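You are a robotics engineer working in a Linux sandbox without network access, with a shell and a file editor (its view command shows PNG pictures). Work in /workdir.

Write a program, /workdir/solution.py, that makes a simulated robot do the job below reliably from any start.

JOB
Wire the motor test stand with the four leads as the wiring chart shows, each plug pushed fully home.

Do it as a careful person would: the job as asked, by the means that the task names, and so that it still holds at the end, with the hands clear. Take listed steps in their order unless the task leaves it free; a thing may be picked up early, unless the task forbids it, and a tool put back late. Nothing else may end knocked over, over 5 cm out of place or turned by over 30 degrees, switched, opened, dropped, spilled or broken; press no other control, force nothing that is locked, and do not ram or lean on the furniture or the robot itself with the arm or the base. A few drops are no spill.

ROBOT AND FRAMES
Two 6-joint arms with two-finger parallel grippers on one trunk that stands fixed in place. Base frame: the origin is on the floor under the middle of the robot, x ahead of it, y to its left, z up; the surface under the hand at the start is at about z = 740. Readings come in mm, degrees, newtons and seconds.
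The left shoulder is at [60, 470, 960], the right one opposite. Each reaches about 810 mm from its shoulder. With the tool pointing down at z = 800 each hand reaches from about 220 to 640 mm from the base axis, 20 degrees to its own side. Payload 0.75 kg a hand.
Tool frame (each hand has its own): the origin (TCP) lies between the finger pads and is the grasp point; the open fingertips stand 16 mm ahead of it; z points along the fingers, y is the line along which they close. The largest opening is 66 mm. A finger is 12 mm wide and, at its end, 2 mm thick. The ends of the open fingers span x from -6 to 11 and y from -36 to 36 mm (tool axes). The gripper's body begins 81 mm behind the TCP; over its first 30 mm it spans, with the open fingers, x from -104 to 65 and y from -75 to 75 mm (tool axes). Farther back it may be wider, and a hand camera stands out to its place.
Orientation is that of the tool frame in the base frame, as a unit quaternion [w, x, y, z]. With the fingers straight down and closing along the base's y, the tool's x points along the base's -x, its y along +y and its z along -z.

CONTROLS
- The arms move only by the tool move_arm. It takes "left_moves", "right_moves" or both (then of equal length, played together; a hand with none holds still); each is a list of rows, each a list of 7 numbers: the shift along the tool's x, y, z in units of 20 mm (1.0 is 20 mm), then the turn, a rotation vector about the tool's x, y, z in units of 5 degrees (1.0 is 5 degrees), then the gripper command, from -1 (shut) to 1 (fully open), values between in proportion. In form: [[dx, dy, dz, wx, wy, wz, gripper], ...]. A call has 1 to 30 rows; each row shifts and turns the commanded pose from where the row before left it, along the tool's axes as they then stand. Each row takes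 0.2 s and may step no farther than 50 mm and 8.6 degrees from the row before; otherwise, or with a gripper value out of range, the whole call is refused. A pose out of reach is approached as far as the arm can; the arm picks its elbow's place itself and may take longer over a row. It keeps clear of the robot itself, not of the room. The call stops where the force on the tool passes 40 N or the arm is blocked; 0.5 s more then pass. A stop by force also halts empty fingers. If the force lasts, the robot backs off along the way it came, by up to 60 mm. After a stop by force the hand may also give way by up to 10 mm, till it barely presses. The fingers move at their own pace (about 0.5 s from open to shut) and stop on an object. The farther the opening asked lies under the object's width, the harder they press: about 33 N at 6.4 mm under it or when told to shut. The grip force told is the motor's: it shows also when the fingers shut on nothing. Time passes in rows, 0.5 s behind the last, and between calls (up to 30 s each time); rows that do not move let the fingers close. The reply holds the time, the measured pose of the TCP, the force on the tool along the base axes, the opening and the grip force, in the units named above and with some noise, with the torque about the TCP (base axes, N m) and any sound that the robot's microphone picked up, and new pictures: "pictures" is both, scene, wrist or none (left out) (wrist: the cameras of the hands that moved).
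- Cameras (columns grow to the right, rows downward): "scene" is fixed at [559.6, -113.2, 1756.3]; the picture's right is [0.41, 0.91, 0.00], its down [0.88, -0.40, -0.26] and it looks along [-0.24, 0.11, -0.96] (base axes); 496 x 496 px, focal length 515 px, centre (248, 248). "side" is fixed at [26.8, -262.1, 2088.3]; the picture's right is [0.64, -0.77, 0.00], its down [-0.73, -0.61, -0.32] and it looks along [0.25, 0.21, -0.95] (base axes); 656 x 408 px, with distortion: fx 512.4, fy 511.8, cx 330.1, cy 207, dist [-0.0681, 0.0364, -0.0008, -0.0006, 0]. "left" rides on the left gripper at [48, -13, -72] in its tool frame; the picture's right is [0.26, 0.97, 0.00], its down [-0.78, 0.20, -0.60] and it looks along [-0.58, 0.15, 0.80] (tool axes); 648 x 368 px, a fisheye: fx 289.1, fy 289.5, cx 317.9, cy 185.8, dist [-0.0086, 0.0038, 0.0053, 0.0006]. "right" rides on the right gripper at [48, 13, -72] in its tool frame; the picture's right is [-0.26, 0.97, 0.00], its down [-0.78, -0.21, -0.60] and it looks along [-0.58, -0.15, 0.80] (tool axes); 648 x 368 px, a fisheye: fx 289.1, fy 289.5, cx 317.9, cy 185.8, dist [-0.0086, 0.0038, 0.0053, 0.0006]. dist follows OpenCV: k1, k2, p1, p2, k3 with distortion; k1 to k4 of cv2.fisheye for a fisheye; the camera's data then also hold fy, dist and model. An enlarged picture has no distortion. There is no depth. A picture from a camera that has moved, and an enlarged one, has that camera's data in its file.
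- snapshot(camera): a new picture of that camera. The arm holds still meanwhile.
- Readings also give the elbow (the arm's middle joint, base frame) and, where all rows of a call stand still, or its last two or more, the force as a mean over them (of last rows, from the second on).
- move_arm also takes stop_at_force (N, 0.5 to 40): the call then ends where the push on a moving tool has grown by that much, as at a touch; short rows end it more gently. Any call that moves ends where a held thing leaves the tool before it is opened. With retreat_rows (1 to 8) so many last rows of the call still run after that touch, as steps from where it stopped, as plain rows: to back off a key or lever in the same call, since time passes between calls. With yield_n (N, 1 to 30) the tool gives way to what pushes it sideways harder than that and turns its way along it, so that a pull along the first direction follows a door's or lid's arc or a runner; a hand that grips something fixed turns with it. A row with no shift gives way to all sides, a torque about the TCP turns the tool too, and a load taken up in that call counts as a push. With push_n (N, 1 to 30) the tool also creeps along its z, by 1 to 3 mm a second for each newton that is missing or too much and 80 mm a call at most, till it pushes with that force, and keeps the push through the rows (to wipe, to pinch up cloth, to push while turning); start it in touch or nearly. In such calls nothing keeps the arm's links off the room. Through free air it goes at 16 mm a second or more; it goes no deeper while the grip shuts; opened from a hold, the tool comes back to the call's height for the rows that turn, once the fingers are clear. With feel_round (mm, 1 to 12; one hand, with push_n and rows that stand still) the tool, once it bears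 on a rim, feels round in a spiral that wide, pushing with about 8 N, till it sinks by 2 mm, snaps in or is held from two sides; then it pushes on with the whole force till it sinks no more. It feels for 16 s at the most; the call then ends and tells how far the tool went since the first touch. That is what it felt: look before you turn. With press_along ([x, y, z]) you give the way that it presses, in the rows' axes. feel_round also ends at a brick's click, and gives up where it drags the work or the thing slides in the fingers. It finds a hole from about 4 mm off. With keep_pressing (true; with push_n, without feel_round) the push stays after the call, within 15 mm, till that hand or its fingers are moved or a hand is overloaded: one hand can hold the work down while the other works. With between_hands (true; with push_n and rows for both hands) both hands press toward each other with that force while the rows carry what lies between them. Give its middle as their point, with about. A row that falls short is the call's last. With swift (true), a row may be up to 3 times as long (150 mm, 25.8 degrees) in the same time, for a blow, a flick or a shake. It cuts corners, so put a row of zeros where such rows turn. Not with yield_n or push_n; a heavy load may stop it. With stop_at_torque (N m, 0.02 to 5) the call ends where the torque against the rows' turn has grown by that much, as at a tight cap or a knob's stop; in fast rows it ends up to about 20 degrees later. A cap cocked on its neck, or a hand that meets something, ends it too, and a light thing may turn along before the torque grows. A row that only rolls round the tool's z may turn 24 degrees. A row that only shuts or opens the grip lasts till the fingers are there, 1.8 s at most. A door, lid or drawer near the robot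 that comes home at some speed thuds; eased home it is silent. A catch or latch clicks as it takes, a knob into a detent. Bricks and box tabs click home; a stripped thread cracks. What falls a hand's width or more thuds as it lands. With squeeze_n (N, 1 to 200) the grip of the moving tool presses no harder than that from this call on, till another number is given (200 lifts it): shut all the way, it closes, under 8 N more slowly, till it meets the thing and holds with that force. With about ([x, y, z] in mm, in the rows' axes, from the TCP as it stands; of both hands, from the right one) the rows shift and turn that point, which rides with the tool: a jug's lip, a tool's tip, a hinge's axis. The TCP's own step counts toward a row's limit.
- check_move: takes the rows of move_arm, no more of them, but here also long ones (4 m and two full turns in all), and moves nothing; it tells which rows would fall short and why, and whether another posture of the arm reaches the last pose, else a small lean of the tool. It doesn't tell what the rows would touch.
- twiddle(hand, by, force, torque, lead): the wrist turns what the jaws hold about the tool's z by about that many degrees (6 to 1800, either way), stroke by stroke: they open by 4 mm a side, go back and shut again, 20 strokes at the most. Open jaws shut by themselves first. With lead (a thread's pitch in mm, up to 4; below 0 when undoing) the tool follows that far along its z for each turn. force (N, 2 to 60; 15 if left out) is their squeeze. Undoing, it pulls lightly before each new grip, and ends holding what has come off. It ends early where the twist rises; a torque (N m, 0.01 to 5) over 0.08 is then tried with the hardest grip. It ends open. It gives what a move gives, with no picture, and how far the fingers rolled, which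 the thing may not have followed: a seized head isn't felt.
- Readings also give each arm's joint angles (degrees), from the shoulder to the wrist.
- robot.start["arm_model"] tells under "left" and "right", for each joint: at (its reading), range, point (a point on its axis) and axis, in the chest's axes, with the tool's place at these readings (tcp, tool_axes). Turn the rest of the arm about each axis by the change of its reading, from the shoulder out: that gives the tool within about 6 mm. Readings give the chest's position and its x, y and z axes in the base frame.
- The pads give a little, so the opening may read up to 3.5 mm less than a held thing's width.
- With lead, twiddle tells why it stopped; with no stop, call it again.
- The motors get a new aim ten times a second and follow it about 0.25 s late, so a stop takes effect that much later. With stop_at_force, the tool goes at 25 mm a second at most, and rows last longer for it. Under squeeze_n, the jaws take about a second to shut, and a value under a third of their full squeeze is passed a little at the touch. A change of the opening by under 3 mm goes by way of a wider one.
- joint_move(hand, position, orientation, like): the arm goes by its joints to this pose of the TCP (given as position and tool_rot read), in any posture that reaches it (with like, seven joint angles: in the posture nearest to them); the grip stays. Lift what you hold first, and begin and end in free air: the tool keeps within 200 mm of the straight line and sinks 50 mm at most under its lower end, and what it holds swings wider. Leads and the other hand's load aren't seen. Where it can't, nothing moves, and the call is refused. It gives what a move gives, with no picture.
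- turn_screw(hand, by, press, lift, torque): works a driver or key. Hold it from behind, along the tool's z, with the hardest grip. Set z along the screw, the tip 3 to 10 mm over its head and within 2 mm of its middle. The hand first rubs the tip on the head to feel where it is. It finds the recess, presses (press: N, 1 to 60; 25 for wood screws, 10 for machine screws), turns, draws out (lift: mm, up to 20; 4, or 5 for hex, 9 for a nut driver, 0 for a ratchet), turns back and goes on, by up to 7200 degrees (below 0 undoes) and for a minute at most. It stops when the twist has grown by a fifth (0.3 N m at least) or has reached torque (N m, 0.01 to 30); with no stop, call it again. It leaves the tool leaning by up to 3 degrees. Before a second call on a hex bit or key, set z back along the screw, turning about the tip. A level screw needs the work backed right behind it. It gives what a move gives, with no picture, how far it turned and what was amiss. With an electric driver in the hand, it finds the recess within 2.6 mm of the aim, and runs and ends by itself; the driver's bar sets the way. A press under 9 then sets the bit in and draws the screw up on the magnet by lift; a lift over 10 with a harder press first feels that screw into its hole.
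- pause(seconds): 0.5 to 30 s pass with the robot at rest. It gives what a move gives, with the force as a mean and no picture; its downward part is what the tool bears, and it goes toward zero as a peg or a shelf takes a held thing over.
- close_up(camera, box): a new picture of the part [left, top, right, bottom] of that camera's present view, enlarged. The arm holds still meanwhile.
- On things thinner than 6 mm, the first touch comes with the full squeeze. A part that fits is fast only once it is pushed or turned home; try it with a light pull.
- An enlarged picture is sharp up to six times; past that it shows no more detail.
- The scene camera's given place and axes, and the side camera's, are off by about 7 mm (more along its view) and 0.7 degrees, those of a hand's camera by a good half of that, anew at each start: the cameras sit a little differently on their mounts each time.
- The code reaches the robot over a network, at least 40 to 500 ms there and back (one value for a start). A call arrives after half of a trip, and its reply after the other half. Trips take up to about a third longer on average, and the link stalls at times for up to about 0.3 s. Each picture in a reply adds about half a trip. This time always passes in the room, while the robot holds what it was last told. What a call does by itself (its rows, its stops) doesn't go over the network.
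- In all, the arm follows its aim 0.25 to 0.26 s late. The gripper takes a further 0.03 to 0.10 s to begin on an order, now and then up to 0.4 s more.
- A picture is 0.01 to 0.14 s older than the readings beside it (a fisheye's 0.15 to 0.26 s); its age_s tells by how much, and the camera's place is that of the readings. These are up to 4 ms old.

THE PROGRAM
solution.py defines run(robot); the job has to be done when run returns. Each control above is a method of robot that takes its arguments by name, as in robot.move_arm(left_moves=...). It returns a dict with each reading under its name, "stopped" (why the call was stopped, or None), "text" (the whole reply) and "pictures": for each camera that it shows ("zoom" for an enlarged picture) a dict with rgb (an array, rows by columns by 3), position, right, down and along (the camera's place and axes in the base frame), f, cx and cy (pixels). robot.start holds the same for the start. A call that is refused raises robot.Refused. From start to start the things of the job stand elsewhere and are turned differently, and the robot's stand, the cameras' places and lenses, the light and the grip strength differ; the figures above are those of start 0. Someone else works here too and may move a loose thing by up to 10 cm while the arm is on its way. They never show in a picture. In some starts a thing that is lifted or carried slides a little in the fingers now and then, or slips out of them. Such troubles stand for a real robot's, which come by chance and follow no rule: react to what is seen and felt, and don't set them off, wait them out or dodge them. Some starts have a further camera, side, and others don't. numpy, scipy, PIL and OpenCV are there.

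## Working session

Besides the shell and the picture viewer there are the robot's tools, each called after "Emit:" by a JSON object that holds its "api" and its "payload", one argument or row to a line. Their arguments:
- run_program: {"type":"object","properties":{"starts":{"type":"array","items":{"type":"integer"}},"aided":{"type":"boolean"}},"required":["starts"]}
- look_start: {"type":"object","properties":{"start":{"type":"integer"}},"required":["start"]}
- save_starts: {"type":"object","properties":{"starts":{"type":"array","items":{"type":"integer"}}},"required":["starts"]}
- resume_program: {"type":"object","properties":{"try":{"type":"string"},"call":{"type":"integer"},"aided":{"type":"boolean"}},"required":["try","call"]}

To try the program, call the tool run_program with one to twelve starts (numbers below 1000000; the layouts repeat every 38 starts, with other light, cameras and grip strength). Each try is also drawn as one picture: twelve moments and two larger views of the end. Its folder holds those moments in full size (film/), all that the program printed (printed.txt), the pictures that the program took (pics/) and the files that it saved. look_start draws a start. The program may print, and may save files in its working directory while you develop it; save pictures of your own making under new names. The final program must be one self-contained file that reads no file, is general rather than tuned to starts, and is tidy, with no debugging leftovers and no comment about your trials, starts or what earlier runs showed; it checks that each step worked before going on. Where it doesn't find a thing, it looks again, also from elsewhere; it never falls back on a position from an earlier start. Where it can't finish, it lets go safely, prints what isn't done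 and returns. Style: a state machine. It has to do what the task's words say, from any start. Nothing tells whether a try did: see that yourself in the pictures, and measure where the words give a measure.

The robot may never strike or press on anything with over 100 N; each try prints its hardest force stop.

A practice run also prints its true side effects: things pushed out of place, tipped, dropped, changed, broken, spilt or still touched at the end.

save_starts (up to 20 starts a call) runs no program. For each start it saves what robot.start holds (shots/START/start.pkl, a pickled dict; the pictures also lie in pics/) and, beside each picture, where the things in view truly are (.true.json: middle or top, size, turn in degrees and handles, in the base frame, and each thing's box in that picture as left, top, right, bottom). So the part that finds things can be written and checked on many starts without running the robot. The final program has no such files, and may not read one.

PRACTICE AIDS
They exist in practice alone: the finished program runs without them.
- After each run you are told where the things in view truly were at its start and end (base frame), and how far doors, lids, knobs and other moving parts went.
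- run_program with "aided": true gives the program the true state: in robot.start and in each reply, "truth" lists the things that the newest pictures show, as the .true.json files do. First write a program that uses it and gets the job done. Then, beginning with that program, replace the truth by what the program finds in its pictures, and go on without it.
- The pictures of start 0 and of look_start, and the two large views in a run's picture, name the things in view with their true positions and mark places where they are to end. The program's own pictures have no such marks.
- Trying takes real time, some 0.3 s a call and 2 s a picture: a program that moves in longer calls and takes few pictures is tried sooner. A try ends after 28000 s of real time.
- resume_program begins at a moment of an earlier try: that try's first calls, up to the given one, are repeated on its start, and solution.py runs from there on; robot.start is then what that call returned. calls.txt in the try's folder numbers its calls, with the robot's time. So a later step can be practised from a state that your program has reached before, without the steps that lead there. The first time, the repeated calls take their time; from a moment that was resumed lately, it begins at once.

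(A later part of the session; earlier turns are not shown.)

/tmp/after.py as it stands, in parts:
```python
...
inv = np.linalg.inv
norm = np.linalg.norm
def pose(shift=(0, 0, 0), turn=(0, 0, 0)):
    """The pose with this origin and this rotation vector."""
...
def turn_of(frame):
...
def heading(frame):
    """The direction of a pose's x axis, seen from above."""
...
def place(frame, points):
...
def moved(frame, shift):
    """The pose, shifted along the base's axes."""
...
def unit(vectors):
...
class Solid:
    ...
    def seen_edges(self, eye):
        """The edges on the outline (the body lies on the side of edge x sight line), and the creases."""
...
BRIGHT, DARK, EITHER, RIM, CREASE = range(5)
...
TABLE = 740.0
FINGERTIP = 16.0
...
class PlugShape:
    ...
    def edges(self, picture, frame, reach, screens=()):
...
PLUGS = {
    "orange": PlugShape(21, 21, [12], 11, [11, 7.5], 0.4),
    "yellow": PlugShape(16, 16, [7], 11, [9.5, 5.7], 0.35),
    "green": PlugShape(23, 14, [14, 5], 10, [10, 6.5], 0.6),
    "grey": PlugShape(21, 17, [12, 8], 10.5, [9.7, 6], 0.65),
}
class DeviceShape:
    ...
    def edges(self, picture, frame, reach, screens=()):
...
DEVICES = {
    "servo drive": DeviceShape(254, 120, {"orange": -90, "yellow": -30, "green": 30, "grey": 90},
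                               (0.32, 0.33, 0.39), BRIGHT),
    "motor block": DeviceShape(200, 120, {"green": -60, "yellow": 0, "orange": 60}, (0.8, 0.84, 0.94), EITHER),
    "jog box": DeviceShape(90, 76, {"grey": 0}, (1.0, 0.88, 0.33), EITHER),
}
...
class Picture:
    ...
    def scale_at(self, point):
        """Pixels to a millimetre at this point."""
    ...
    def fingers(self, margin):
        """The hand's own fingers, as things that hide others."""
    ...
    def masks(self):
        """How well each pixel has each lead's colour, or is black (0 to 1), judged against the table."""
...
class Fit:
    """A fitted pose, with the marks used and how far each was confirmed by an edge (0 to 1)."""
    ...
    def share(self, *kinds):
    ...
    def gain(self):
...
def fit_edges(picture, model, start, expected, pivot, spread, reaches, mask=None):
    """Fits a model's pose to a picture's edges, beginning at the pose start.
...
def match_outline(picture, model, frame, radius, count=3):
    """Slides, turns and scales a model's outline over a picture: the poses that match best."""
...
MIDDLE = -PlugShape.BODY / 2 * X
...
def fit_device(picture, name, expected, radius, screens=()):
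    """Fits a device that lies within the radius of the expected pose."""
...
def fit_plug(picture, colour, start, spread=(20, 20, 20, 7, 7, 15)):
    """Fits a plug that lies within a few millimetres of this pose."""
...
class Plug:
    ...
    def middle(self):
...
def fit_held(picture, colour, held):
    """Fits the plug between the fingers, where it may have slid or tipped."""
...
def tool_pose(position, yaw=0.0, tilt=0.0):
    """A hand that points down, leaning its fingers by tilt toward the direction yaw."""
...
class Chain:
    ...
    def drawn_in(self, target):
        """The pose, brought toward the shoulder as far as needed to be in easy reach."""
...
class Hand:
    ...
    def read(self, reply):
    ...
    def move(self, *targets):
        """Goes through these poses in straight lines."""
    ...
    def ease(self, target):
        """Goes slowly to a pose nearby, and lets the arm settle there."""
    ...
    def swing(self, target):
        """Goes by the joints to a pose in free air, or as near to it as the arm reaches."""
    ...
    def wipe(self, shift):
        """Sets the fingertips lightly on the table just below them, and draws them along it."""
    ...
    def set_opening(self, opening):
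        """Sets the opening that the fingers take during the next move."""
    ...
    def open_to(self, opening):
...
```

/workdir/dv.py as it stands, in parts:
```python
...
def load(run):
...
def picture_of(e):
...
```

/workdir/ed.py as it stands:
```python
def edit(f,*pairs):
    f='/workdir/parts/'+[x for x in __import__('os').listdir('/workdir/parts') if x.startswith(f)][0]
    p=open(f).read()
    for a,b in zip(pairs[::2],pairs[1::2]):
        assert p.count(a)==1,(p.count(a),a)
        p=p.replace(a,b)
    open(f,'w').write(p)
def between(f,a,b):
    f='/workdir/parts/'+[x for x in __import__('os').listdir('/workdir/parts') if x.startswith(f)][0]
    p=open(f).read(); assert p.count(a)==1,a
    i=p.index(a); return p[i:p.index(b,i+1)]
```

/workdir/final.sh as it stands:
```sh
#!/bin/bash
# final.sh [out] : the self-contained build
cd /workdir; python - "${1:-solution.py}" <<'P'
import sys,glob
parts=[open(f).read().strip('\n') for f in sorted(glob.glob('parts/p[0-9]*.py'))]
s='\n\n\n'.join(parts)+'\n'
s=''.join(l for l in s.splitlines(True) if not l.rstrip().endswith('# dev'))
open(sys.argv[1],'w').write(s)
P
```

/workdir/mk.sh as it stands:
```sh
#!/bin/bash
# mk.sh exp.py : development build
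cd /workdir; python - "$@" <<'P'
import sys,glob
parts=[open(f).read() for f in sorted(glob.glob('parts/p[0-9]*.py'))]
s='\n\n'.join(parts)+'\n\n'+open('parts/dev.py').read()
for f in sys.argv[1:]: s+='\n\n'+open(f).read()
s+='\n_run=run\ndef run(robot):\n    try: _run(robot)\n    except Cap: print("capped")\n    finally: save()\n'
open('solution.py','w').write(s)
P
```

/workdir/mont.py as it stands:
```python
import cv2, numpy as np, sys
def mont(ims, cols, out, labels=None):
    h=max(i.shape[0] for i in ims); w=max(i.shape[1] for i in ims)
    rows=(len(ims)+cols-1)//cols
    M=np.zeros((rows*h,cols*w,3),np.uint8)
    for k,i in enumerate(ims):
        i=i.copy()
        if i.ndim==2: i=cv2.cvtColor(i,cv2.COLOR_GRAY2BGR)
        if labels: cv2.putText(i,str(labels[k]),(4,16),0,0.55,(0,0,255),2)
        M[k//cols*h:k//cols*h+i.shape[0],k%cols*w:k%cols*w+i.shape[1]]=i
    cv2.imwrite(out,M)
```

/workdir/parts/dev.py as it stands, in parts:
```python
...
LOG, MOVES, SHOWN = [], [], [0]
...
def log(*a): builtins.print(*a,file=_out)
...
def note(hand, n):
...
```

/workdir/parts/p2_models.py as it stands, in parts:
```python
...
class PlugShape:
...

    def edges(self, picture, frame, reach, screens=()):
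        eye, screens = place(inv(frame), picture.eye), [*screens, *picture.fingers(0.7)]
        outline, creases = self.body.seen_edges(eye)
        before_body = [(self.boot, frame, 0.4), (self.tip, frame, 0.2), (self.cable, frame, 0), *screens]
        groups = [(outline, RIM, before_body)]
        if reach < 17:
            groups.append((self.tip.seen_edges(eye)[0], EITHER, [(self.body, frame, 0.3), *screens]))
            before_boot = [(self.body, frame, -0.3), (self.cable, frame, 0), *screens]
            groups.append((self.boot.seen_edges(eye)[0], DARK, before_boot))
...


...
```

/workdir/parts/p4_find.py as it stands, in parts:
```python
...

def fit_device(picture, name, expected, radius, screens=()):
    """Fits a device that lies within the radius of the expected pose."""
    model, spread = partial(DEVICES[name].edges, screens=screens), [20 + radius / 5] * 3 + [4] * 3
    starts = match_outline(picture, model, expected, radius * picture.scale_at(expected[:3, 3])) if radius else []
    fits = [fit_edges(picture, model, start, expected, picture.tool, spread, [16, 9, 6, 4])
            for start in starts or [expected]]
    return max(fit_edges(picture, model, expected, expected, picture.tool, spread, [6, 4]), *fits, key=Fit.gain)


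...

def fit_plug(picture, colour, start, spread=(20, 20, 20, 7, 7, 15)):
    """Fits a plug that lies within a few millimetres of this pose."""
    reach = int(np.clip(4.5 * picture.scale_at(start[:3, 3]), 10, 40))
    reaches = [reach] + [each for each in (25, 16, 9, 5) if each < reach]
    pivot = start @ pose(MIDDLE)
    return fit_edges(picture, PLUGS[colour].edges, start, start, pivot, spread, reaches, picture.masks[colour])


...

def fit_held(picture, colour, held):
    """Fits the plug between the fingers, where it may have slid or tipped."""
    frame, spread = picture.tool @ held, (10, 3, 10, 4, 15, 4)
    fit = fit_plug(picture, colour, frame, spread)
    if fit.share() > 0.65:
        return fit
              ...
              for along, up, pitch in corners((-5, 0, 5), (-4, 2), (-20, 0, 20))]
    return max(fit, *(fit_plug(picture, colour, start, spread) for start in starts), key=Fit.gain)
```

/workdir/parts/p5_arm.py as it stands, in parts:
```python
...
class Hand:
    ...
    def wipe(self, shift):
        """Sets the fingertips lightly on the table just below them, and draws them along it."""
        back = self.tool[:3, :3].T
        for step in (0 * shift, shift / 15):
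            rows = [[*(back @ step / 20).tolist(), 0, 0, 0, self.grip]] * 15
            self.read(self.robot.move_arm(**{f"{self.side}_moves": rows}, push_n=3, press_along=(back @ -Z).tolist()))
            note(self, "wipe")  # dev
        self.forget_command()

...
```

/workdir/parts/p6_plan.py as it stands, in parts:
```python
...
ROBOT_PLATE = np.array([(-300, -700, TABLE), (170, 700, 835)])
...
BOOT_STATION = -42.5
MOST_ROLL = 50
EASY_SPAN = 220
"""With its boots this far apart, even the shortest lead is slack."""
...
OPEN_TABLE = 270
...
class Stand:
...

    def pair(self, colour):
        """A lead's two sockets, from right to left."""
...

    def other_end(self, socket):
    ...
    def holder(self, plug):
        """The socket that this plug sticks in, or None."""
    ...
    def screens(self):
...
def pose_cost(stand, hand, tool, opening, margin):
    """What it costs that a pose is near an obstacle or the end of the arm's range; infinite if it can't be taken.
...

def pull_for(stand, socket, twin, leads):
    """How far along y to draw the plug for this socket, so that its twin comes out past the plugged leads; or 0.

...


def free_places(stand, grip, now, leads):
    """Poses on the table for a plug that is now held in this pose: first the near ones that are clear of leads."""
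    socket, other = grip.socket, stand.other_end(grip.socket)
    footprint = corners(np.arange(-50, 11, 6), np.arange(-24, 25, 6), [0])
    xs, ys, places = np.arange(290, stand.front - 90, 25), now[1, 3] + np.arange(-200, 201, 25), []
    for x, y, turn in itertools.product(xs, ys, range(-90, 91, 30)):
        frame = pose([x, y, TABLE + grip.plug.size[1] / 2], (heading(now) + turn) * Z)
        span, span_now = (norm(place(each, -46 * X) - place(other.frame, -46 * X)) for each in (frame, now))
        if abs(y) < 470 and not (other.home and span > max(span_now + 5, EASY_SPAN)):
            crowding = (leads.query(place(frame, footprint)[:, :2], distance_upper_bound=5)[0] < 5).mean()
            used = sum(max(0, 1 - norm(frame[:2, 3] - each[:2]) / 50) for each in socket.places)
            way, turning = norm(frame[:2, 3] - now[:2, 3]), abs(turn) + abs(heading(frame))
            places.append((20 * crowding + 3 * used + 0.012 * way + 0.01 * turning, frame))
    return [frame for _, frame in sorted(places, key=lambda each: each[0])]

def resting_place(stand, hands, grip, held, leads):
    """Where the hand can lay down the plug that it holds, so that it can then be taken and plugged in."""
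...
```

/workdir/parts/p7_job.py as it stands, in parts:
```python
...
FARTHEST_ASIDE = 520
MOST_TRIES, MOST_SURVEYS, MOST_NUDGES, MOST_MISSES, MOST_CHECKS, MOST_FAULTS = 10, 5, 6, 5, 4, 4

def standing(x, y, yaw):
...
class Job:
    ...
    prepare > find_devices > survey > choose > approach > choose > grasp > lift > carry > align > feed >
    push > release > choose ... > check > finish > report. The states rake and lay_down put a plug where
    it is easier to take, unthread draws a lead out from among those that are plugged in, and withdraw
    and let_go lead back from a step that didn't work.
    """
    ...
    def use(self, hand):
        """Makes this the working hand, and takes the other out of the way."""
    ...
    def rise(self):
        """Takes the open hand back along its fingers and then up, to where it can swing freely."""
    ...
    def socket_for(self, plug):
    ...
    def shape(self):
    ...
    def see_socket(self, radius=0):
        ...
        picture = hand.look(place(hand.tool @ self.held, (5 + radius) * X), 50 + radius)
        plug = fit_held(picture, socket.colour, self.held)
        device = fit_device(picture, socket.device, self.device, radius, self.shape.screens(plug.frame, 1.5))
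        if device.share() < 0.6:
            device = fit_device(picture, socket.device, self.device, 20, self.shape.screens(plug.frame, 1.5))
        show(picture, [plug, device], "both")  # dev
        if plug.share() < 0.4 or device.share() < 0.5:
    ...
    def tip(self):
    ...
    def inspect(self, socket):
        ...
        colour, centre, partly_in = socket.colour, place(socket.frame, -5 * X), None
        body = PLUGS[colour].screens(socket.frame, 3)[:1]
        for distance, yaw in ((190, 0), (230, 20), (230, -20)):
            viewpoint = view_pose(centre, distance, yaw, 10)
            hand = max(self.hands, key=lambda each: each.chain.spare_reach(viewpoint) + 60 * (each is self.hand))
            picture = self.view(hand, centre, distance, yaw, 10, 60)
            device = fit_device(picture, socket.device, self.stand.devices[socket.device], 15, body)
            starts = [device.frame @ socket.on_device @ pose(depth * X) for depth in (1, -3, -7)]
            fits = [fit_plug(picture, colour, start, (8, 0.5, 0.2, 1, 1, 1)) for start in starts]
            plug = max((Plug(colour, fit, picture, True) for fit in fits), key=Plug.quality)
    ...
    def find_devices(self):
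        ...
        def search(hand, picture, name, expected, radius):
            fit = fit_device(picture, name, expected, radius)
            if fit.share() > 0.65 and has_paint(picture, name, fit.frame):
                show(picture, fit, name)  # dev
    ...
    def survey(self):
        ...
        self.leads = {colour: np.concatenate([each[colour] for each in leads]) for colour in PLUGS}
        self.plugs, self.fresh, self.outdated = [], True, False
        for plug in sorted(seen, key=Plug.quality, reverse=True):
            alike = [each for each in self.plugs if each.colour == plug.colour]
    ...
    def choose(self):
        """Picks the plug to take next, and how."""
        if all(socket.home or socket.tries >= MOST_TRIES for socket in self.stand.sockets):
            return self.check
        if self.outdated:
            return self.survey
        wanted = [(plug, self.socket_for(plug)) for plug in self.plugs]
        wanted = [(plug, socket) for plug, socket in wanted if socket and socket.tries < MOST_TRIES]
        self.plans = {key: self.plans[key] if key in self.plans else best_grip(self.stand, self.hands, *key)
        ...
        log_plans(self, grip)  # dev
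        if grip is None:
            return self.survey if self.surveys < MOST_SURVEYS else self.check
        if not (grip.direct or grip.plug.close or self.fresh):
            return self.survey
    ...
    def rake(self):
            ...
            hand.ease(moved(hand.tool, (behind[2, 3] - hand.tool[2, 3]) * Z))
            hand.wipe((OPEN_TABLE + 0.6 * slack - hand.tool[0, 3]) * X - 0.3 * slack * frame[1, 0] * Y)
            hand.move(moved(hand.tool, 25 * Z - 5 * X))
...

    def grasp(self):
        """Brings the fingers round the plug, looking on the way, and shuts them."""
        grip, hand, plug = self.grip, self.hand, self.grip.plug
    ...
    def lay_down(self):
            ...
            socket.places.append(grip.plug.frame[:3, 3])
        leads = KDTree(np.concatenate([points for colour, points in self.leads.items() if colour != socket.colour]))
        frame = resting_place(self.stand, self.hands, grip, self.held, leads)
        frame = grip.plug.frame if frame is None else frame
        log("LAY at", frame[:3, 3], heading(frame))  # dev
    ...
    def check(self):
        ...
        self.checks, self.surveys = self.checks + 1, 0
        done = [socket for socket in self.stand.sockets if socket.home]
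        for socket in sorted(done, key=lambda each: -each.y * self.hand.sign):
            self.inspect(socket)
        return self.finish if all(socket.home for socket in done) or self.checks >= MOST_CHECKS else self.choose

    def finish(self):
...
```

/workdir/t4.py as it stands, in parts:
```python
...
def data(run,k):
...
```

View /workdir/v/a.png

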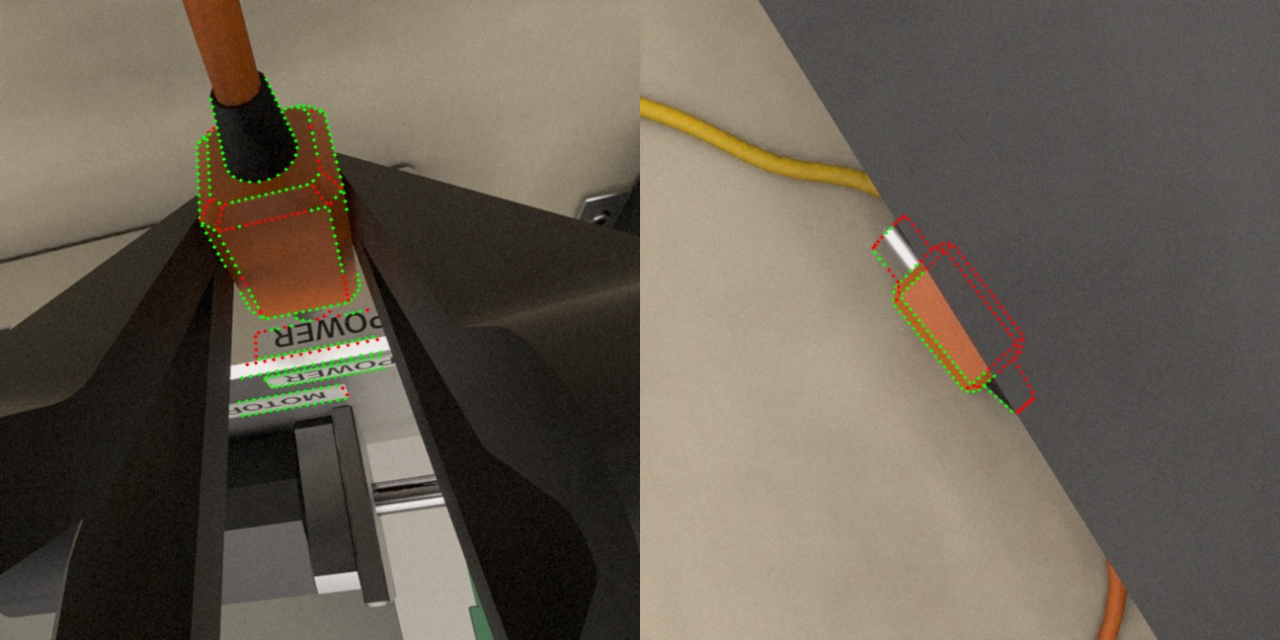

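```bash
cd /workdir; cat dv.py; ls runs/*/log.pkl | wc -l; ls runs/*/log.pkl | cut -d/ -f2 | cut -d_ -f1 | uniq -c | tr '\n' ' '; du -sh runs; df -h . | tail -1
cat > t25.py <<'P'
import re,glob,numpy as np
np.set_printoptions(precision=1,suppress=True,linewidth=160)
nums=lambda s:[float(x) for x in re.findall(r'-?\d+\.?\d*',s)]
D=[];L=[]
for f in sorted(glob.glob('runs/0[3-5]*/log.txt')):
    t=open(f).read().split('\n')
    cal=[l for l in t if l.startswith('calibrated')]
    if not cal: continue
    i=t.index(cal[0]); s=cal[0]
    while 'rms' not in s: i+=1; s+=t[i]
    v=np.array(nums(s.split('rms')[0]))[12:].reshape(-1,3)
    for i,l in enumerate(t):
        if l=='STATE align':
            b=[x for x in t[i+1:i+4] if 'both' in x]
            if len(b)==2:
                p=np.array(nums(b[1].split('[')[2].split(']')[0])); hd=nums(b[1].split('hd')[1])
                k=np.argmin(abs(v[:,1]-p[1])); D.append((np.linalg.norm(p-[*v[k,:2],776]),p-[*v[k,:2],776],hd[0]-v[k,2],hd[1:],f[5:-8],b[1][2:32]))
D.sort(key=lambda e:-e[0]); print(len(D),np.percentile([d[0] for d in D],[50,90,99]))
for d in D[:16]: print('%.1f'%d[0],d[1],'%.1f'%d[2],*d[3:])
P
python t25.py
```

```text
import pickle,sys,glob,time
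for f in sorted(glob.glob('/workdir/parts/p[0-9]*.py')): exec(compile(open(f).read(),f,'exec'))
from mont import mont
from scipy.optimize import least_squares
np.set_printoptions(precision=2,suppress=True,linewidth=160)
def campose(c):
    T=np.eye(4); T[:3,:3]=Rotation.from_matrix(np.array([c['right'],c['down'],c['along']]).T).as_matrix(); T[:3,3]=c['position']; return T
def toolpose(c):
    T=np.eye(4); T[:3,:3]=c['R']; T[:3,3]=c['p']; return T
def draw(pic,marks,conf=None,size=648,im=None):
    if im is None: im=(255*(pic.rgb[...,::-1]/255)**.8).astype(np.uint8).copy()
    for i,p in enumerate(marks.pixels):
        cv2.circle(im,(int(p[0]*16),int(p[1]*16)),int(18*(648/size)**.7),(0,255,0) if conf is None or conf[i]>.5 else (0,0,255),-1,cv2.LINE_AA,4)
    return cv2.resize(im,(size,size),interpolation=cv2.INTER_AREA)
def load(run):
    d=sorted(glob.glob(f'/workdir/runs/{run}'))[-1]; return pickle.load(open(d+'/log.pkl','rb'))
def picture_of(e):
    return Picture(dict(rgb=cv2.imdecode(e['jpg'],1),f=e['f'],cx=e['cx'],cy=e['cy']),e['tool'],e['mount'],e['w'],e['white'])
def true_plugs(k):
    import json
    T=[t for f in glob.glob(f'/workdir/shots/{k}/pics/*.true.json') for t in json.load(open(f))['things']]
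    return list({(t['name'],tuple(t['centre'])):(t['name'].split()[0],pose(t['centre'],(t['yaw']+90)*Z)@pose(11.5*X)) for t in T if 'plug' in t['name']}.values())
147
      1 004       1 005       2 007       1 009       1 010       3 011       1 012       1 013       1 014       1 015      12 016       5 017       3 018       2 019       4 020       4 021       8 022       1 023       7 024       4 025       4 026       5 028       5 029       8 030       8 031       1 032       1 033       1 034       1 035       8 036       1 037       1 038       1 039       1 040       8 041       8 042       1 046       1 047       1 048       4 049       4 051      11 052 21G	runs
/dev/vda        252G   23G   59G  28% /
527 [1.3 2.7 8.4]
25.6 [23.8 -4.3 -8.5] 0.7 [0.3, -2.6] 052_start267 [152] both: share 0.81 n 137 [
24.4 [22.6 -4.1 -8.2] 1.0 [0.4, -2.6] 052_start267 [138] both: share 0.79 n 136 [
24.3 [22.8 -3.4 -7.8] 1.0 [0.4, -2.2] 052_start267 [97] both: share 0.81 n 132 [ 
10.0 [-7.2 -6.8  1. ] 2.4 [0.6, 0.7] 052_start266 [152] both: share 0.91 n 101 [
9.0 [ 3.   7.9 -3.2] 1.3 [0.2, 0.2] 030_start18 [52] both: share 0.99 n 91 cos
8.6 [-8.1  1.2  2.7] -1.7 [-0.8, 0.5] 036_start86 [85] both: share 0.99 n 123 co
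7.8 [ 5.3 -5.5 -1.8] -1.6 [-1.0, -0.3] 030_start16 [108] both: share 1.00 n 93 co
6.6 [-6.1  1.2  2.2] -1.6 [-0.5, 0.9] 041_start75 [69] both: share 1.00 n 114 co
6.5 [-5.9  1.1  2.4] -1.3 [-0.5, 0.8] 042_start113 [67] both: share 1.00 n 114 co
6.4 [ 5.9 -0.1 -2.6] -1.3 [-0.9, -0.9] 037_start75 [55] both: share 1.00 n 61 cos
6.4 [ 5.9 -0.  -2.5] -1.2 [-0.9, -0.9] 036_start75 [71] both: share 1.00 n 61 cos
6.1 [ 1.6 -5.9 -0.7] -0.6 [-0.6, 0.4] 030_start16 [163] both: share 0.94 n 144 c
6.0 [-5.8  0.6  1.4] -1.4 [-0.4, 0.7] 036_start80 [63] both: share 0.99 n 116 co
6.0 [-5.7  1.6  1.1] -1.0 [-0.5, 0.6] 052_start264 [81] both: share 0.99 n 119 [ 
6.0 [-5.4  1.1  2.3] -1.2 [-0.4, 0.8] 041_start113 [68] both: share 1.00 n 109 co
5.9 [ 2.6  5.3 -0.3] 1.2 [0.0, -0.1] 030_start18 [99] both: share 1.00 n 140 co
```

```bash
cd /workdir; cat > t26.py <<'P'
import re,glob,numpy as np
np.set_printoptions(precision=0,suppress=True,linewidth=160)
nums=lambda s:[float(x) for x in re.findall(r'-?\d+\.?\d*',s)]
for f in sorted(glob.glob('runs/0[3-5]*/log.txt')):
    t=open(f).read().split('\n'); home={}; cur=None
    for i,l in enumerate(t):
        if l.startswith('  PLAN'): cur=l.split()[1]; plan=l
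        m=re.match(r'  \[\d+\] inspect (\w+) (-?[\d.]+) .*n 2\d\d \[(.*?)\]',l)
        if m and float(m[2])<.5 and 'inspect' not in t[i-1][:20]+'' : home[m[1]]=np.array(nums(m[3]))
        if l.startswith('LAY at') and cur in home:
            v=nums(l); p=np.array(v[:3]); hd=v[3]; d=np.array([np.cos(np.radians(hd)),np.sin(np.radians(hd)),0])
            span=(p-46*d)-(home[cur]-[46,0,0])
            nxt=next((x for x in t[i:] if re.match(r'  (PLAN|plan) '+cur,x)),'')
            q=np.array(nums(nxt.split('[')[1].split(']')[0])) if nxt else np.zeros(3)
            print(f[5:-8],cur,'lay',p[:2],'hd %.0f'%hd,'span',span[:2],'moved %.0f'%np.linalg.norm((q-p+17*d)[:2]),'SHIFT' if 'SHIFT' in plan else 'direct')
P
python t26.py
```

```text
046_start250 grey lay [390. 257.] hd 58 span [-72. -98.] moved 2 SHIFT
046_start250 grey lay [365. 262.] hd 23 span [-115.  -73.] moved 29 SHIFT
047_start250 grey lay [315. 244.] hd 106 span [-110. -117.] moved 5 SHIFT
047_start250 grey lay [315. 245.] hd 64 span [-142. -113.] moved 11 SHIFT
047_start250 grey lay [290. 239.] hd 67 span [-165. -120.] moved 20 SHIFT
047_start250 grey lay [315. 226.] hd 115 span [-103. -132.] moved 53 SHIFT
047_start250 grey lay [315. 276.] hd 118 span [-101.  -81.] moved 6 SHIFT
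047_start250 grey lay [340. 272.] hd 51 span [-126.  -81.] moved 9 SHIFT
047_start250 grey lay [340. 271.] hd 83 span [-103.  -91.] moved 2 SHIFT
047_start250 grey lay [340. 272.] hd 47 span [-129.  -78.] moved 9 SHIFT
047_start250 grey lay [315. 274.] hd 52 span [-151.  -79.] moved 16 SHIFT
047_start250 grey lay [340. 271.] hd 96 span [-93. -91.] moved 426 SHIFT
048_start250 grey lay [315. 241.] hd 106 span [-110. -119.] moved 5 SHIFT
048_start250 grey lay [290. 231.] hd 66 span [-166. -127.] moved 19 SHIFT
048_start250 grey lay [315. 243.] hd 116 span [-103. -114.] moved 71 SHIFT
048_start250 grey lay [315. 205.] hd 40 span [-158. -141.] moved 19 SHIFT
048_start250 grey lay [290. 166.] hd 65 span [-167. -192.] moved 6 SHIFT
048_start250 grey lay [290. 104.] hd 54 span [-175. -248.] moved 30 SHIFT
048_start250 grey lay [290. 100.] hd -129 span [-119. -180.] moved 42 SHIFT
048_start250 grey lay [290. 108.] hd 60 span [-171. -248.] moved 296 SHIFT
049_start128 green lay [315. 255.] hd 91 span [-175.  478.] moved 8 SHIFT
049_start242 green lay [315. 258.] hd 60 span [-198.  489.] moved 9 SHIFT
049_start250 green lay [290. 235.] hd 93 span [-143.  469.] moved 9 SHIFT
052_start267 orange lay [315. -27.] hd 0 span [-172.   13.] moved 100 direct
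```

```bash
cd /workdir; cat > t27.py <<'P'
# collect first-align pictures and in-socket pictures
import pickle,glob,re,numpy as np
nums=lambda s:[float(x) for x in re.findall(r'-?\d+\.?\d*',s)]
A=[];S=[]
for d in sorted(glob.glob('runs/04[1-9]*')+glob.glob('runs/05[12]*')+glob.glob('runs/036*')):
    try: LOG,_=pickle.load(open(d+'/log.pkl','rb'))
    except Exception: continue
    t=open(d+'/log.txt').read().split('\n')
    cal=[l for l in t if l.startswith('calibrated')]
    if not cal: continue
    i=t.index(cal[0]); s=cal[0]
    while 'rms' not in s: i+=1; s+=t[i]
    v=np.array(nums(s.split('rms')[0]))[12:].reshape(-1,3); v=v[np.argsort(v[:,1])]
    names=['motor block','servo drive','jog box']; prev=''; col=None
    for i,l in enumerate(t):
        if l.startswith('  PLAN'): col=l.split()[1]
        if l.startswith('STATE'):
            if l=='STATE align' and prev=='STATE carry':
                b=[x for x in t[i+1:i+4] if 'both' in x]
                if len(b)==2:
                    k=int(nums(b[0])[0]); e=LOG[k]; dev=e['fits'][1][1]; j=np.argmin(abs(v[:,1]-dev[1,3]))
                    nxt=LOG[k+2]['fits'] if k+2<len(LOG) else []
                    A.append(dict(run=d[5:],k=k,e=e,name=names[j],cal=v[j],col=col,ref=nxt[1][1] if len(nxt)==2 and nxt[1][0]=='both' else None))
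            if l=='STATE release' and prev=='STATE push':
                k=int(nums([x for x in t[i-8:i] if 'both' in x][-1])[0]); dev=LOG[k]['fits'][1][1]; j=np.argmin(abs(v[:,1]-dev[1,3]))
                if d>='runs/049': S.append(dict(run=d[5:],k=k,es=LOG[k-3:k+2],name=names[j],col=col))
            prev=l
print(len(A),len(S)); pickle.dump(A,open('align.pkl','wb')); pickle.dump(S,open('seat.pkl','wb'))
P
python t27.py; ls -la align.pkl seat.pkl
cat > t28.py <<'P'
from dv import *
A=pickle.load(open('align.pkl','rb'))
def variant(picture,name,expected,radius,screens,spread,pen,pivot):
    model=partial(DEVICES[name].edges, screens=screens)
    starts = match_outline(picture, model, expected, radius * picture.scale_at(expected[:3, 3]))
    fits=[fit_edges(picture, model, start, expected, pivot, spread, [16, 9, 6, 4]) for start in starts+[expected]*(pen>0)]
    fits.append(fit_edges(picture, model, expected, expected, pivot, spread, [6, 4]))
    return max(fits,key=lambda f:f.gain()-pen*norm((f.frame-expected)[:3,3])**2)
R=[]
sel=[a for a in A if a['run']>='049' or np.linalg.norm(a['e']['fits'][1][1][:3,3]-[*a['cal'][:2],776])>4]
print(len(sel))
for a in sel:
    p=picture_of(a['e']); ex=standing(*a['cal']); plug=a['e']['fits'][0][1]; sc=PLUGS[a['col']].screens(plug,1.5)
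    loc=pose(DEVICES[a['name']].sockets[a['col']]*Y); ref=a['ref'] if a['ref'] is not None else ex
    fs=[Fit(a['e']['fits'][1][1],None,None), Fit(ex,None,None),
        variant(p,a['name'],ex,15,sc,[23]*3+[4]*3,.08,p.tool),
        variant(p,a['name'],ex,15,sc,[3]*3+[1]*3,.08,p.tool),
        variant(p,a['name'],ex,15,sc,[1.5]*3+[.4]*3,.08,p.tool)]
    R.append([norm(((f.frame-ref)@loc)[:3,3]) for f in fs]+[norm(turn_of(inv(ref)@f.frame)) for f in fs]+[f.share() for f in fs[2:]])
    if max(R[-1][:5])>5: print(a['run'],a['k'],np.round(R[-1],1))
R=np.array(R); print(np.percentile(R,[0,50,90,99,100],axis=0))
P
time python t28.py
```

```text
350 150
-rw-r--r-- 1 agent agent  53366584 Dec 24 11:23 align.pkl
-rw-r--r-- 1 agent agent 118359432 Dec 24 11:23 seat.pkl
161
036_start75 71 [5.1 1.  5.1 1.5 1.2 1.1 2.1 1.1 1.4 1.9 1.  1.  1. ]
036_start86 85 [5.6 1.5 4.3 1.7 0.9 2.7 0.8 2.2 1.  0.7 1.  1.  1. ]
041_start75 69 [5.9 1.  5.9 3.  1.8 2.2 0.5 2.2 0.8 0.5 1.  1.  1. ]
042_start113 67 [5.6 0.9 5.7 2.8 1.6 2.1 0.6 2.1 0.8 0.5 1.  1.  1. ]
052_start266 152 [7.1 4.8 5.9 1.9 0.5 2.3 0.5 1.3 1.1 0.9 0.9 0.9 0.9]
052_start267 97 [23.2  0.  22.8  1.3  0.9  2.5  0.   2.9  0.2  0.1  0.7  0.9  0.8]
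052_start267 138 [25.5  0.   0.8  0.7  0.8  2.8  0.   0.4  0.2  0.2  0.8  0.8  0.8]
052_start267 152 [26.3  0.   1.   0.9  0.9  2.7  0.   0.6  0.3  0.2  0.8  0.8  0.8]
[[ 0.14  0.    0.14  0.13  0.13  0.02  0.    0.02  0.03  0.04  0.74  0.79  0.79]
 [ 0.99  1.18  0.97  0.89  0.81  0.33  0.31  0.32  0.29  0.24  0.99  0.99  0.99]
 [ 2.59  2.    2.07  1.55  1.3   1.18  0.76  1.11  0.72  0.69  1.    1.    1.  ]
 [24.1   3.36  5.93  2.71  1.83  2.69  1.57  2.19  1.08  1.34  1.    1.    1.  ]
 [26.33  4.82 22.8   2.96  2.52  2.78  2.07  2.93  1.43  1.85  1.    1.    1.  ]]
real	1m22.157s
user	1m16.948s
sys	0m3.858s
```

```bash
cd /workdir; cp -r parts parts_old11; python - <<'P'
from ed import *
edit('p4', '''def fit_device(picture, name, expected, radius, screens=()):
    """Fits a device that lies within the radius of the expected pose."""
    model, spread = partial(DEVICES[name].edges, screens=screens), [20 + radius / 5] * 3 + [4] * 3
    starts = match_outline(picture, model, expected, radius * picture.scale_at(expected[:3, 3])) if radius else []
    fits = [fit_edges(picture, model, start, expected, picture.tool, spread, [16, 9, 6, 4])
            for start in starts or [expected]]
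    return max(fit_edges(picture, model, expected, expected, picture.tool, spread, [6, 4]), *fits, key=Fit.gain)
''', '''def fit_device(picture, name, expected, radius, doubt, screens=()):
    """Searches for a device within the radius of the expected pose, which is in doubt by about so many mm."""
    model, spread = partial(DEVICES[name].edges, screens=screens), [doubt] * 3 + [min(doubt / 4, 4)] * 3
    starts = match_outline(picture, model, expected, radius * picture.scale_at(expected[:3, 3])) if radius else []
    fits = [fit_edges(picture, model, start, expected, picture.tool, spread, [16, 9, 6, 4])
            for start in (*starts, expected)]
    fits.append(fit_edges(picture, model, expected, expected, picture.tool, spread, [6, 4]))
    return max(fits, key=lambda fit: fit.gain() - 0.3 * (norm((fit.frame - expected)[:3, 3]) / doubt) ** 2)
''', '''def fit_plug(picture, colour, start, spread=(20, 20, 20, 7, 7, 15)):
    """Fits a plug that lies within a few millimetres of this pose."""
''', '''def fit_plug(picture, colour, start, spread=(20, 20, 20, 7, 7, 15), inserted=False):
    """Fits a plug that lies within a few millimetres of this pose; an inserted one has its metal tip out of sight."""
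''', '''    pivot = start @ pose(MIDDLE)
    return fit_edges(picture, PLUGS[colour].edges, start, start, pivot, spread, reaches, picture.masks[colour])
''', '''    model = partial(PLUGS[colour].edges, inserted=inserted)
    return fit_edges(picture, model, start, start, start @ pose(MIDDLE), spread, reaches, picture.masks[colour])
''', '''def fit_held(picture, colour, held):''', '''def fit_held(picture, colour, held, inserted=False):''',
'''    fit = fit_plug(picture, colour, frame, spread)
''', '''    fit = fit_plug(picture, colour, frame, spread, inserted)
''', '''(fit_plug(picture, colour, start, spread) for start in starts), key=Fit.gain)''', '''(fit_plug(picture, colour, start, spread, inserted) for start in starts), key=Fit.gain)''')
edit('p2', '''    def edges(self, picture, frame, reach, screens=()):
        eye, screens = place(inv(frame), picture.eye), [*screens, *picture.fingers(0.7)]
''', '''    def edges(self, picture, frame, reach, inserted):
        eye, screens = place(inv(frame), picture.eye), picture.fingers(0.7)
''', '''        if reach < 17:
            groups.append((self.tip.seen_edges(eye)[0], EITHER, [(self.body, frame, 0.3), *screens]))
            before_boot''', '''        if reach < 17 and not inserted:
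            groups.append((self.tip.seen_edges(eye)[0], EITHER, [(self.body, frame, 0.3), *screens]))
        if reach < 17:
            before_boot''')
P
grep -n "\.edges" parts/p*.py | cut -c1-150
cat > t29.py <<'P'
from dv import *
S=pickle.load(open('seat.pkl','rb'))
R=[];I=[]
for s in S:
    es=s['es']; col=s['col']; loc=pose(DEVICES[s['name']].sockets[col]*Y); sh=PLUGS[col]
    if not all(len(e['fits'])==2 and e['fits'][0][0]=='both' for e in es[:4]): continue
    out=[]
    for ins,doubt in ((False,23),(True,23),(True,4),(True,2)):
        held=inv(es[0]['tool'])@es[0]['fits'][0][1]; dev=es[0]['fits'][1][1]; tips=[]
        for e in es[1:4]:
            p=e.setdefault('pic',None) or picture_of(e); e['pic']=p
            f=fit_held(p,col,held,ins); d=fit_device(p,s['name'],dev,0,doubt,sh.screens(f.frame,1.5))
            held,dev=inv(p.tool)@f.frame,d.frame
            rel=inv(dev@loc)@f.frame; tips.append([*(place(rel,sh.tip_length*X)-(sh.tip_length+sh.home_depth)*X),norm(turn_of(rel)[1:]),f.share(),d.share()])
        out.append(tips[-1])
    for e in es: e.pop('pic',None)
    R.append(out)
    if np.abs(np.array(out)[:,1:3]).max()>1.2: print(s['run'],s['k'],col,np.round(out,1).tolist())
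R=np.array(R); print(len(R))
for j in range(4): print(np.percentile(R[:,j],[0,5,50,95,100],axis=0).T.round(2).tolist())
P
time python t29.py
```

```text
parts/p1_geometry.py:73:        self.edges = self.points[np.array([ends for ends, _ in edges])]
parts/p1_geometry.py:87:        sight = self.edges[:, 0] - eye
parts/p1_geometry.py:89:        outline = self.edges[facing == 1].copy()
parts/p1_geometry.py:93:        return outline, self.edges[facing == 2]
parts/p4_find.py:9:    model, spread = partial(DEVICES[name].edges, screens=screens), [doubt] * 3 + [min(doubt / 4, 4)] * 3
parts/p4_find.py:31:    model = partial(PLUGS[colour].edges, inserted=inserted)
052_start261 61 grey [[0.5, 4.9, -0.3, 0.1, 0.8, 1.0], [0.5, 4.9, -0.3, 0.1, 0.8, 1.0], [0.5, 0.2, -0.3, 0.2, 0.8, 1.0], [0.5, 0.2, -0.3, 0.2, 0.8, 1.0]]
052_start262 175 green [[0.0, -0.7, -2.3, 2.8, 0.7, 1.0], [-0.0, 0.2, -0.0, 0.2, 0.8, 1.0], [-0.0, 0.2, -0.0, 0.2, 0.8, 1.0], [-0.0, 0.2, -0.0, 0.3, 0.8, 1.0]]
052_start267 124 yellow [[-0.4, 1.6, 0.2, 0.1, 0.7, 1.0], [-0.4, 1.6, 0.2, 0.1, 0.8, 1.0], [-0.4, 1.6, 0.2, 0.1, 0.8, 1.0], [-0.3, 1.5, 0.2, 0.1, 0.8, 1.0]]
150
[[-0.68, -0.36, -0.12, 0.6, 0.75], [-1.08, -0.58, 0.1, 0.64, 4.87], [-2.33, -0.38, 0.14, 0.33, 0.44], [0.05, 0.11, 0.39, 0.82, 2.83], [0.63, 0.69, 0.77, 0.83, 0.86], [0.91, 0.95, 0.99, 1.0, 1.0]]
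[[-0.68, -0.36, -0.12, 0.6, 0.75], [-1.08, -0.58, 0.1, 0.64, 4.87], [-0.71, -0.37, 0.14, 0.33, 0.44], [0.04, 0.12, 0.39, 0.81, 2.43], [0.68, 0.74, 0.81, 0.87, 0.89], [0.91, 0.95, 0.99, 1.0, 1.0]]
[[-0.67, -0.36, -0.12, 0.61, 0.75], [-1.0, -0.52, 0.11, 0.62, 1.58], [-0.7, -0.37, 0.14, 0.33, 0.44], [0.08, 0.14, 0.4, 0.78, 2.44], [0.68, 0.74, 0.81, 0.87, 0.89], [0.91, 0.95, 0.99, 1.0, 1.0]]
[[-0.67, -0.36, -0.12, 0.62, 0.75], [-0.96, -0.5, 0.1, 0.61, 1.5], [-0.71, -0.37, 0.14, 0.33, 0.44], [0.09, 0.14, 0.42, 0.81, 2.48], [0.68, 0.74, 0.81, 0.87, 0.89], [0.91, 0.95, 0.99, 1.0, 1.0]]
real	2m44.040s
user	2m40.234s
sys	0m0.971s
```

```bash
cd /workdir; cat e10.py; python - <<'P'
from ed import *
edit('p7', '''            fit = fit_device(picture, name, expected, radius)
''', '''            fit = fit_device(picture, name, expected, radius, 30)
''', '''        plug = fit_held(picture, socket.colour, self.held)
        device = fit_device(picture, socket.device, self.device, radius, self.shape.screens(plug.frame, 1.5))
        if device.share() < 0.6:
            device = fit_device(picture, socket.device, self.device, 20, self.shape.screens(plug.frame, 1.5))
''', '''        plug = fit_held(picture, socket.colour, self.held, inserted=self.tip()[0] > 2)
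        device = fit_device(picture, socket.device, self.device, radius, 3, self.shape.screens(plug.frame, 1.5))
        if device.share() < 0.6:
            device = fit_device(picture, socket.device, self.device, 20, 8, self.shape.screens(plug.frame, 1.5))
''', '''self.stand.devices[socket.device], 15, body)''', '''self.stand.devices[socket.device], 15, 8, body)''',
'''(8, 0.5, 0.2, 1, 1, 1)) for start in starts]''', '''(8, 0.5, 0.2, 1, 1, 1), inserted=True) for start in starts]''',
'''        self.plugs, self.fresh, self.outdated = [], True, False
''', '''        self.plugs, self.fresh, self.outdated = list(filter(self.stand.holder, self.plugs)), True, False
''', '''        done = [socket for socket in self.stand.sockets if socket.home]
        for socket in sorted(done, key=lambda each: -each.y * self.hand.sign):
            self.inspect(socket)
        return self.finish if all(socket.home for socket in done) or self.checks >= MOST_CHECKS else self.choose
''', '''        for socket in sorted(self.stand.sockets, key=lambda each: -each.y * self.hand.sign):
            self.inspect(socket)
        return self.choose if self.stand.wanting() and self.checks < MOST_CHECKS else self.finish
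''', '''        if all(socket.home or socket.tries >= MOST_TRIES for socket in self.stand.sockets):
            return self.check
''', '''        if not self.stand.wanting():
            return self.check
''', '''if socket and socket.tries < MOST_TRIES]''', '''if socket in self.stand.wanting()]''',
'''MOST_TRIES, MOST_SURVEYS, MOST_NUDGES, MOST_MISSES, MOST_CHECKS, MOST_FAULTS = 10, 5, 6, 5, 4, 4''',
'''MOST_SURVEYS, MOST_NUDGES, MOST_MISSES, MOST_CHECKS, MOST_FAULTS = 4, 6, 5, 3, 4''',
'''        if grip is None:
            return self.survey if self.surveys < MOST_SURVEYS else self.check
''', '''        if grip is None:
            return self.survey if self.surveys < MOST_SURVEYS - 2 else self.tug
''', '''    def grasp(self):
''', '''    def tug(self):
        """When no plug can be seen or reached: takes a lead by its cable and draws it into the open."""
        for socket in sorted(self.stand.wanting(), key=lambda each: each.tries):
            seen = [plug.middle[:2] for plug in self.plugs if self.socket_for(plug) is socket]
            found = cable_grip(self.stand, self.hands, socket.colour, self.leads, seen)
            if found:
                break
        else:
            return self.survey if self.surveys < MOST_SURVEYS else self.check
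        hand, tool = found
        self.use(hand)
        socket.tries += 2
        way = np.r_[(self.stand.front - 130, self.stand.other_end(socket).y) - tool[:2, 3], 0]
        log("TUG", socket.colour, tool[:3, 3], heading(tool), way)  # dev
        hand.set_opening(CABLE_OPENING)
        if hand.swing(moved(tool, 125 * Z)) and hand.move(moved(tool, 14 * Z)) and hand.ease(tool):
            hand.wipe(0 * X)
            hand.open_to(0)
            lifted = moved(hand.tool, 15 * Z)
            hand.move(lifted, hand.chain.drawn_in(moved(lifted, min(norm(way), 130) * unit(way))))
            hand.open_to(CABLE_OPENING)
        self.rise()
        self.surveys = 0
        return self.survey

    def grasp(self):
''', '''            hand.wipe((OPEN_TABLE''', '''            hand.wipe(0 * X)
            hand.wipe((OPEN_TABLE''', '''        leads = KDTree(np.concatenate([points for colour, points in self.leads.items() if colour != socket.colour]))
        frame = resting_place(self.stand, self.hands, grip, self.held, leads)
''', '''        frame = resting_place(self.stand, self.hands, grip, self.held, other_leads(self.leads, socket.colour))
''', '''The states rake and lay_down put a plug where
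    it is easier to take, unthread draws a lead out from among those that are plugged in, and withdraw
    and let_go lead back from a step that didn't work.''', '''The states rake, tug and lay_down put a plug
    where it is easier to take, unthread draws a lead out from among those that are plugged in, and
    withdraw and let_go lead back from a step that didn't work.''')
edit('p5', '''        """Sets the fingertips lightly on the table just below them, and draws them along it."""
        back = self.tool[:3, :3].T
        for step in (0 * shift, shift / 15):
            rows = [[*(back @ step / 20).tolist(), 0, 0, 0, self.grip]] * 15
            self.read(self.robot.move_arm(**{f"{self.side}_moves": rows}, push_n=3, press_along=(back @ -Z).tolist()))
            note(self, "wipe")  # dev
''', '''        """Keeps the fingertips lightly on the table just below them, and draws them along it by this shift."""
        back = self.tool[:3, :3].T
        rows = [[*(back @ shift / 15 / 20).tolist(), 0, 0, 0, self.grip]] * 15
        self.read(self.robot.move_arm(**{f"{self.side}_moves": rows}, push_n=3, press_along=(back @ -Z).tolist()))
        note(self, "wipe")  # dev
''')
edit('p6', '''MOST_ROLL = 50
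''', '''CABLE_OPENING = 26
MOST_ROLL, MOST_TRIES = 50, 10
''', '''    def pair(self, colour):''', '''    def wanting(self):
        """The sockets that still want their plug, and haven't been given up."""
        return [socket for socket in self.sockets if not socket.home and socket.tries < MOST_TRIES]

    def pair(self, colour):''', '''def pull_for(''', '''def other_leads(leads, colour):
    return KDTree(np.concatenate([points for each, points in leads.items() if each != colour]))


def cable_grip(stand, hands, colour, leads, plugs):
    """A hand and its pose round a lead's bare cable, near its plug or else near the robot's plate; or None."""
    own, others = KDTree(leads[colour]), other_leads(leads, colour)
    for point in sorted(own.data[::5], key=lambda each: abs(norm(each - plugs[0]) - 70) if plugs else each[0]):
        stretch = own.data[own.query_ball_point(point, 20)]
        if len(stretch) < 12 or others.query(point)[0] < CABLE_OPENING:
            continue
        (thickness, _), (_, along) = (each.T for each in np.linalg.eigh(np.cov(stretch.T)))
        for tilt, hand, turn in itertools.product((0, 20, -20), hands, (0, 180)) if thickness < 12 else []:
            yaw = np.degrees(np.arctan2(along[1], along[0])) + turn
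            tool = tool_pose([*stretch.mean(axis=0), TABLE + 4], yaw, tilt) @ pose(-FINGERTIP * Z)
            if max(pose_cost(stand, hand, moved(tool, up * Z), CABLE_OPENING, 12) for up in (0, 125)) < 2:
                return hand, tool
    return None


def pull_for(''', '''    """Poses on the table for a plug that is now held in this pose: first the near ones that are clear of leads."""
    socket, other = grip.socket, stand.other_end(grip.socket)
''', '''    """Poses on the table for a plug that is now held in this pose: first the near ones that are clear of leads.

    If its twin is plugged in, the lead must stay slack, and not be bent back so that it springs away.
    """
    socket, other = grip.socket, stand.other_end(grip.socket)
    anchor = place(other.frame, -46 * X)
    longest = max(EASY_SPAN, *(norm(place(each, -46 * X) - anchor) + 5 for each in (now, grip.plug.frame)))
''', '''        span, span_now = (norm(place(each, -46 * X) - place(other.frame, -46 * X)) for each in (frame, now))
        if abs(y) < 470 and not (other.home and span > max(span_now + 5, EASY_SPAN)):
''', '''        span = place(frame, -46 * X) - anchor
        if abs(y) < 470 and not (other.home and norm(span) > longest):
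            bent = other.home * max(0, 0.4 - unit(span) @ frame[:3, 0])
''', '''20 * crowding + 3 * used +''', '''20 * crowding + 3 * used + 4 * bent +''')
P
./final.sh /tmp/f.py; python lint.py /tmp/f.py | grep -v "unused local"; awk 'length>120' /tmp/f.py
```

```text
CAP[0]=2600
_r0=run
def run(robot):
    robot.pause(seconds=1)
    a=robot.snapshot(camera='left'); b=robot.snapshot(camera='right')
    robot.start={**robot.start,**robot.pause(seconds=1),'pictures':{**a['pictures'],**b['pictures']}}
    _r0(robot)
_sv=Job.survey
_first=[1]
def survey(s):
    if _first:
        _first.clear()
        for k in sorted(s.stand.sockets,key=lambda k:k.frame[1,3]): s.inspect(k)
        s.plugs=[]
    return _sv(s)
Job.survey=survey
unused globals {'run'}
unused attrs {'__init__'}
self attrs never set {'TOP', 'SOCKET_HEIGHT', 'BOOT', 'USED', 'BODY', 'STIFFNESS'}
```

```bash
cd /workdir; python - <<'P'
from ed import *
edit('p7', '''            return self.survey if self.surveys < MOST_SURVEYS - 2 else self.tug
''', '''            return self.survey if self.surveys < MOST_SURVEYS / 2 else self.tug if self.checks else self.check
''', '''        body = PLUGS[colour].screens(socket.frame, 3)[:1]
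''', '''        body = PLUGS[colour].screens(socket.frame, 3)[:1]
        self.plugs = [each for each in self.plugs if self.stand.holder(each) is not socket]
''')
edit('p6', '''    """A hand and its pose round a lead's bare cable, near its plug or else near the robot's plate; or None."""
    own, others = KDTree(leads[colour]), other_leads(leads, colour)
    for point in sorted(own.data[::5], key=lambda each: abs(norm(each - plugs[0]) - 70) if plugs else each[0]):
''', '''    """A hand and its pose round a bare cable, near its plug or where it runs under the robot's plate; or None."""
    own, others = KDTree(leads[colour]), other_leads(leads, colour)
    ends = plugs or [each for each in own.data if each[0] < ROBOT_PLATE[1, 0] + 25]
    for point in sorted(own.data[::5], key=lambda each: abs(norm(each - ends[0]) - 70)) if ends else []:
''')
P
sed -i '/s.plugs=\[\]/d' e10.py; ./mk.sh e10.py; python -c "import solution"; tail -3 runs/052_start267/calls.txt; tail -3 runs/052_start262/calls.txt; tail -2 runs/052_start265/calls.txt
```

```text
858 1196.7 s pause
859 1197.0 s close_up
860 1199.8 s move_arm
860 1165.8 s pause
861 1166.2 s close_up
862 1168.9 s move_arm
894 950.0 s close_up
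895 952.3 s move_arm
```

Emit:
{"api": "resume_program", "payload": {
  "try": "052_start267",
  "call": 860
}}

```text
start 267: the program ran to its end; ended at 2601 s after 961 calls; force stops 0; side effects: none; picture: runs/053_start267/film.png
truly, at the start (base frame, mm): orange lead middle [406.0, -189.0, 745.0]; orange plug middle [404.0, 14.0, 750.0], turned 0.0 degrees; orange plug middle [404.0, -392.0, 750.0], turned 180.0 degrees; grey lead middle [406.0, 85.0, 744.0]; grey plug middle [355.0, 260.0, 748.0], turned 15.0 degrees; grey plug middle [455.0, -91.0, 748.0], turned -164.0 degrees; yellow lead middle [265.0, -106.0, 743.0]; yellow plug middle [201.0, 139.0, 748.0], turned 14.0 degrees; yellow plug middle [327.0, -351.0, 748.0], turned -166.0 degrees; green lead middle [345.0, -160.0, 743.0]; green plug middle [427.0, 140.0, 747.0], turned -21.0 degrees; green plug middle [284.0, -466.0, 747.0], turned 170.0 degrees
truly, at the end (base frame, mm): orange lead middle [279.0, -46.0, 764.0]; orange plug middle [469.0, -45.0, 776.0], turned -90.0 degrees; orange plug middle [114.0, -80.0, 700.0], turned 128.0 degrees; grey lead middle [374.0, 195.0, 758.0]; grey plug middle [468.0, 270.0, 776.0], turned -90.0 degrees; grey plug middle [469.0, 135.0, 776.0], turned -90.0 degrees; yellow lead middle [256.0, -257.0, 749.0]; yellow plug middle [110.0, -224.0, 614.0], turned 69.0 degrees; yellow plug middle [469.0, -265.0, 776.0], turned -90.0 degrees; green lead middle [341.0, -132.0, 754.0]; green plug middle [468.0, 75.0, 776.0], turned -90.0 degrees; green plug middle [468.0, -325.0, 776.0], turned -90.0 degrees
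capped
```

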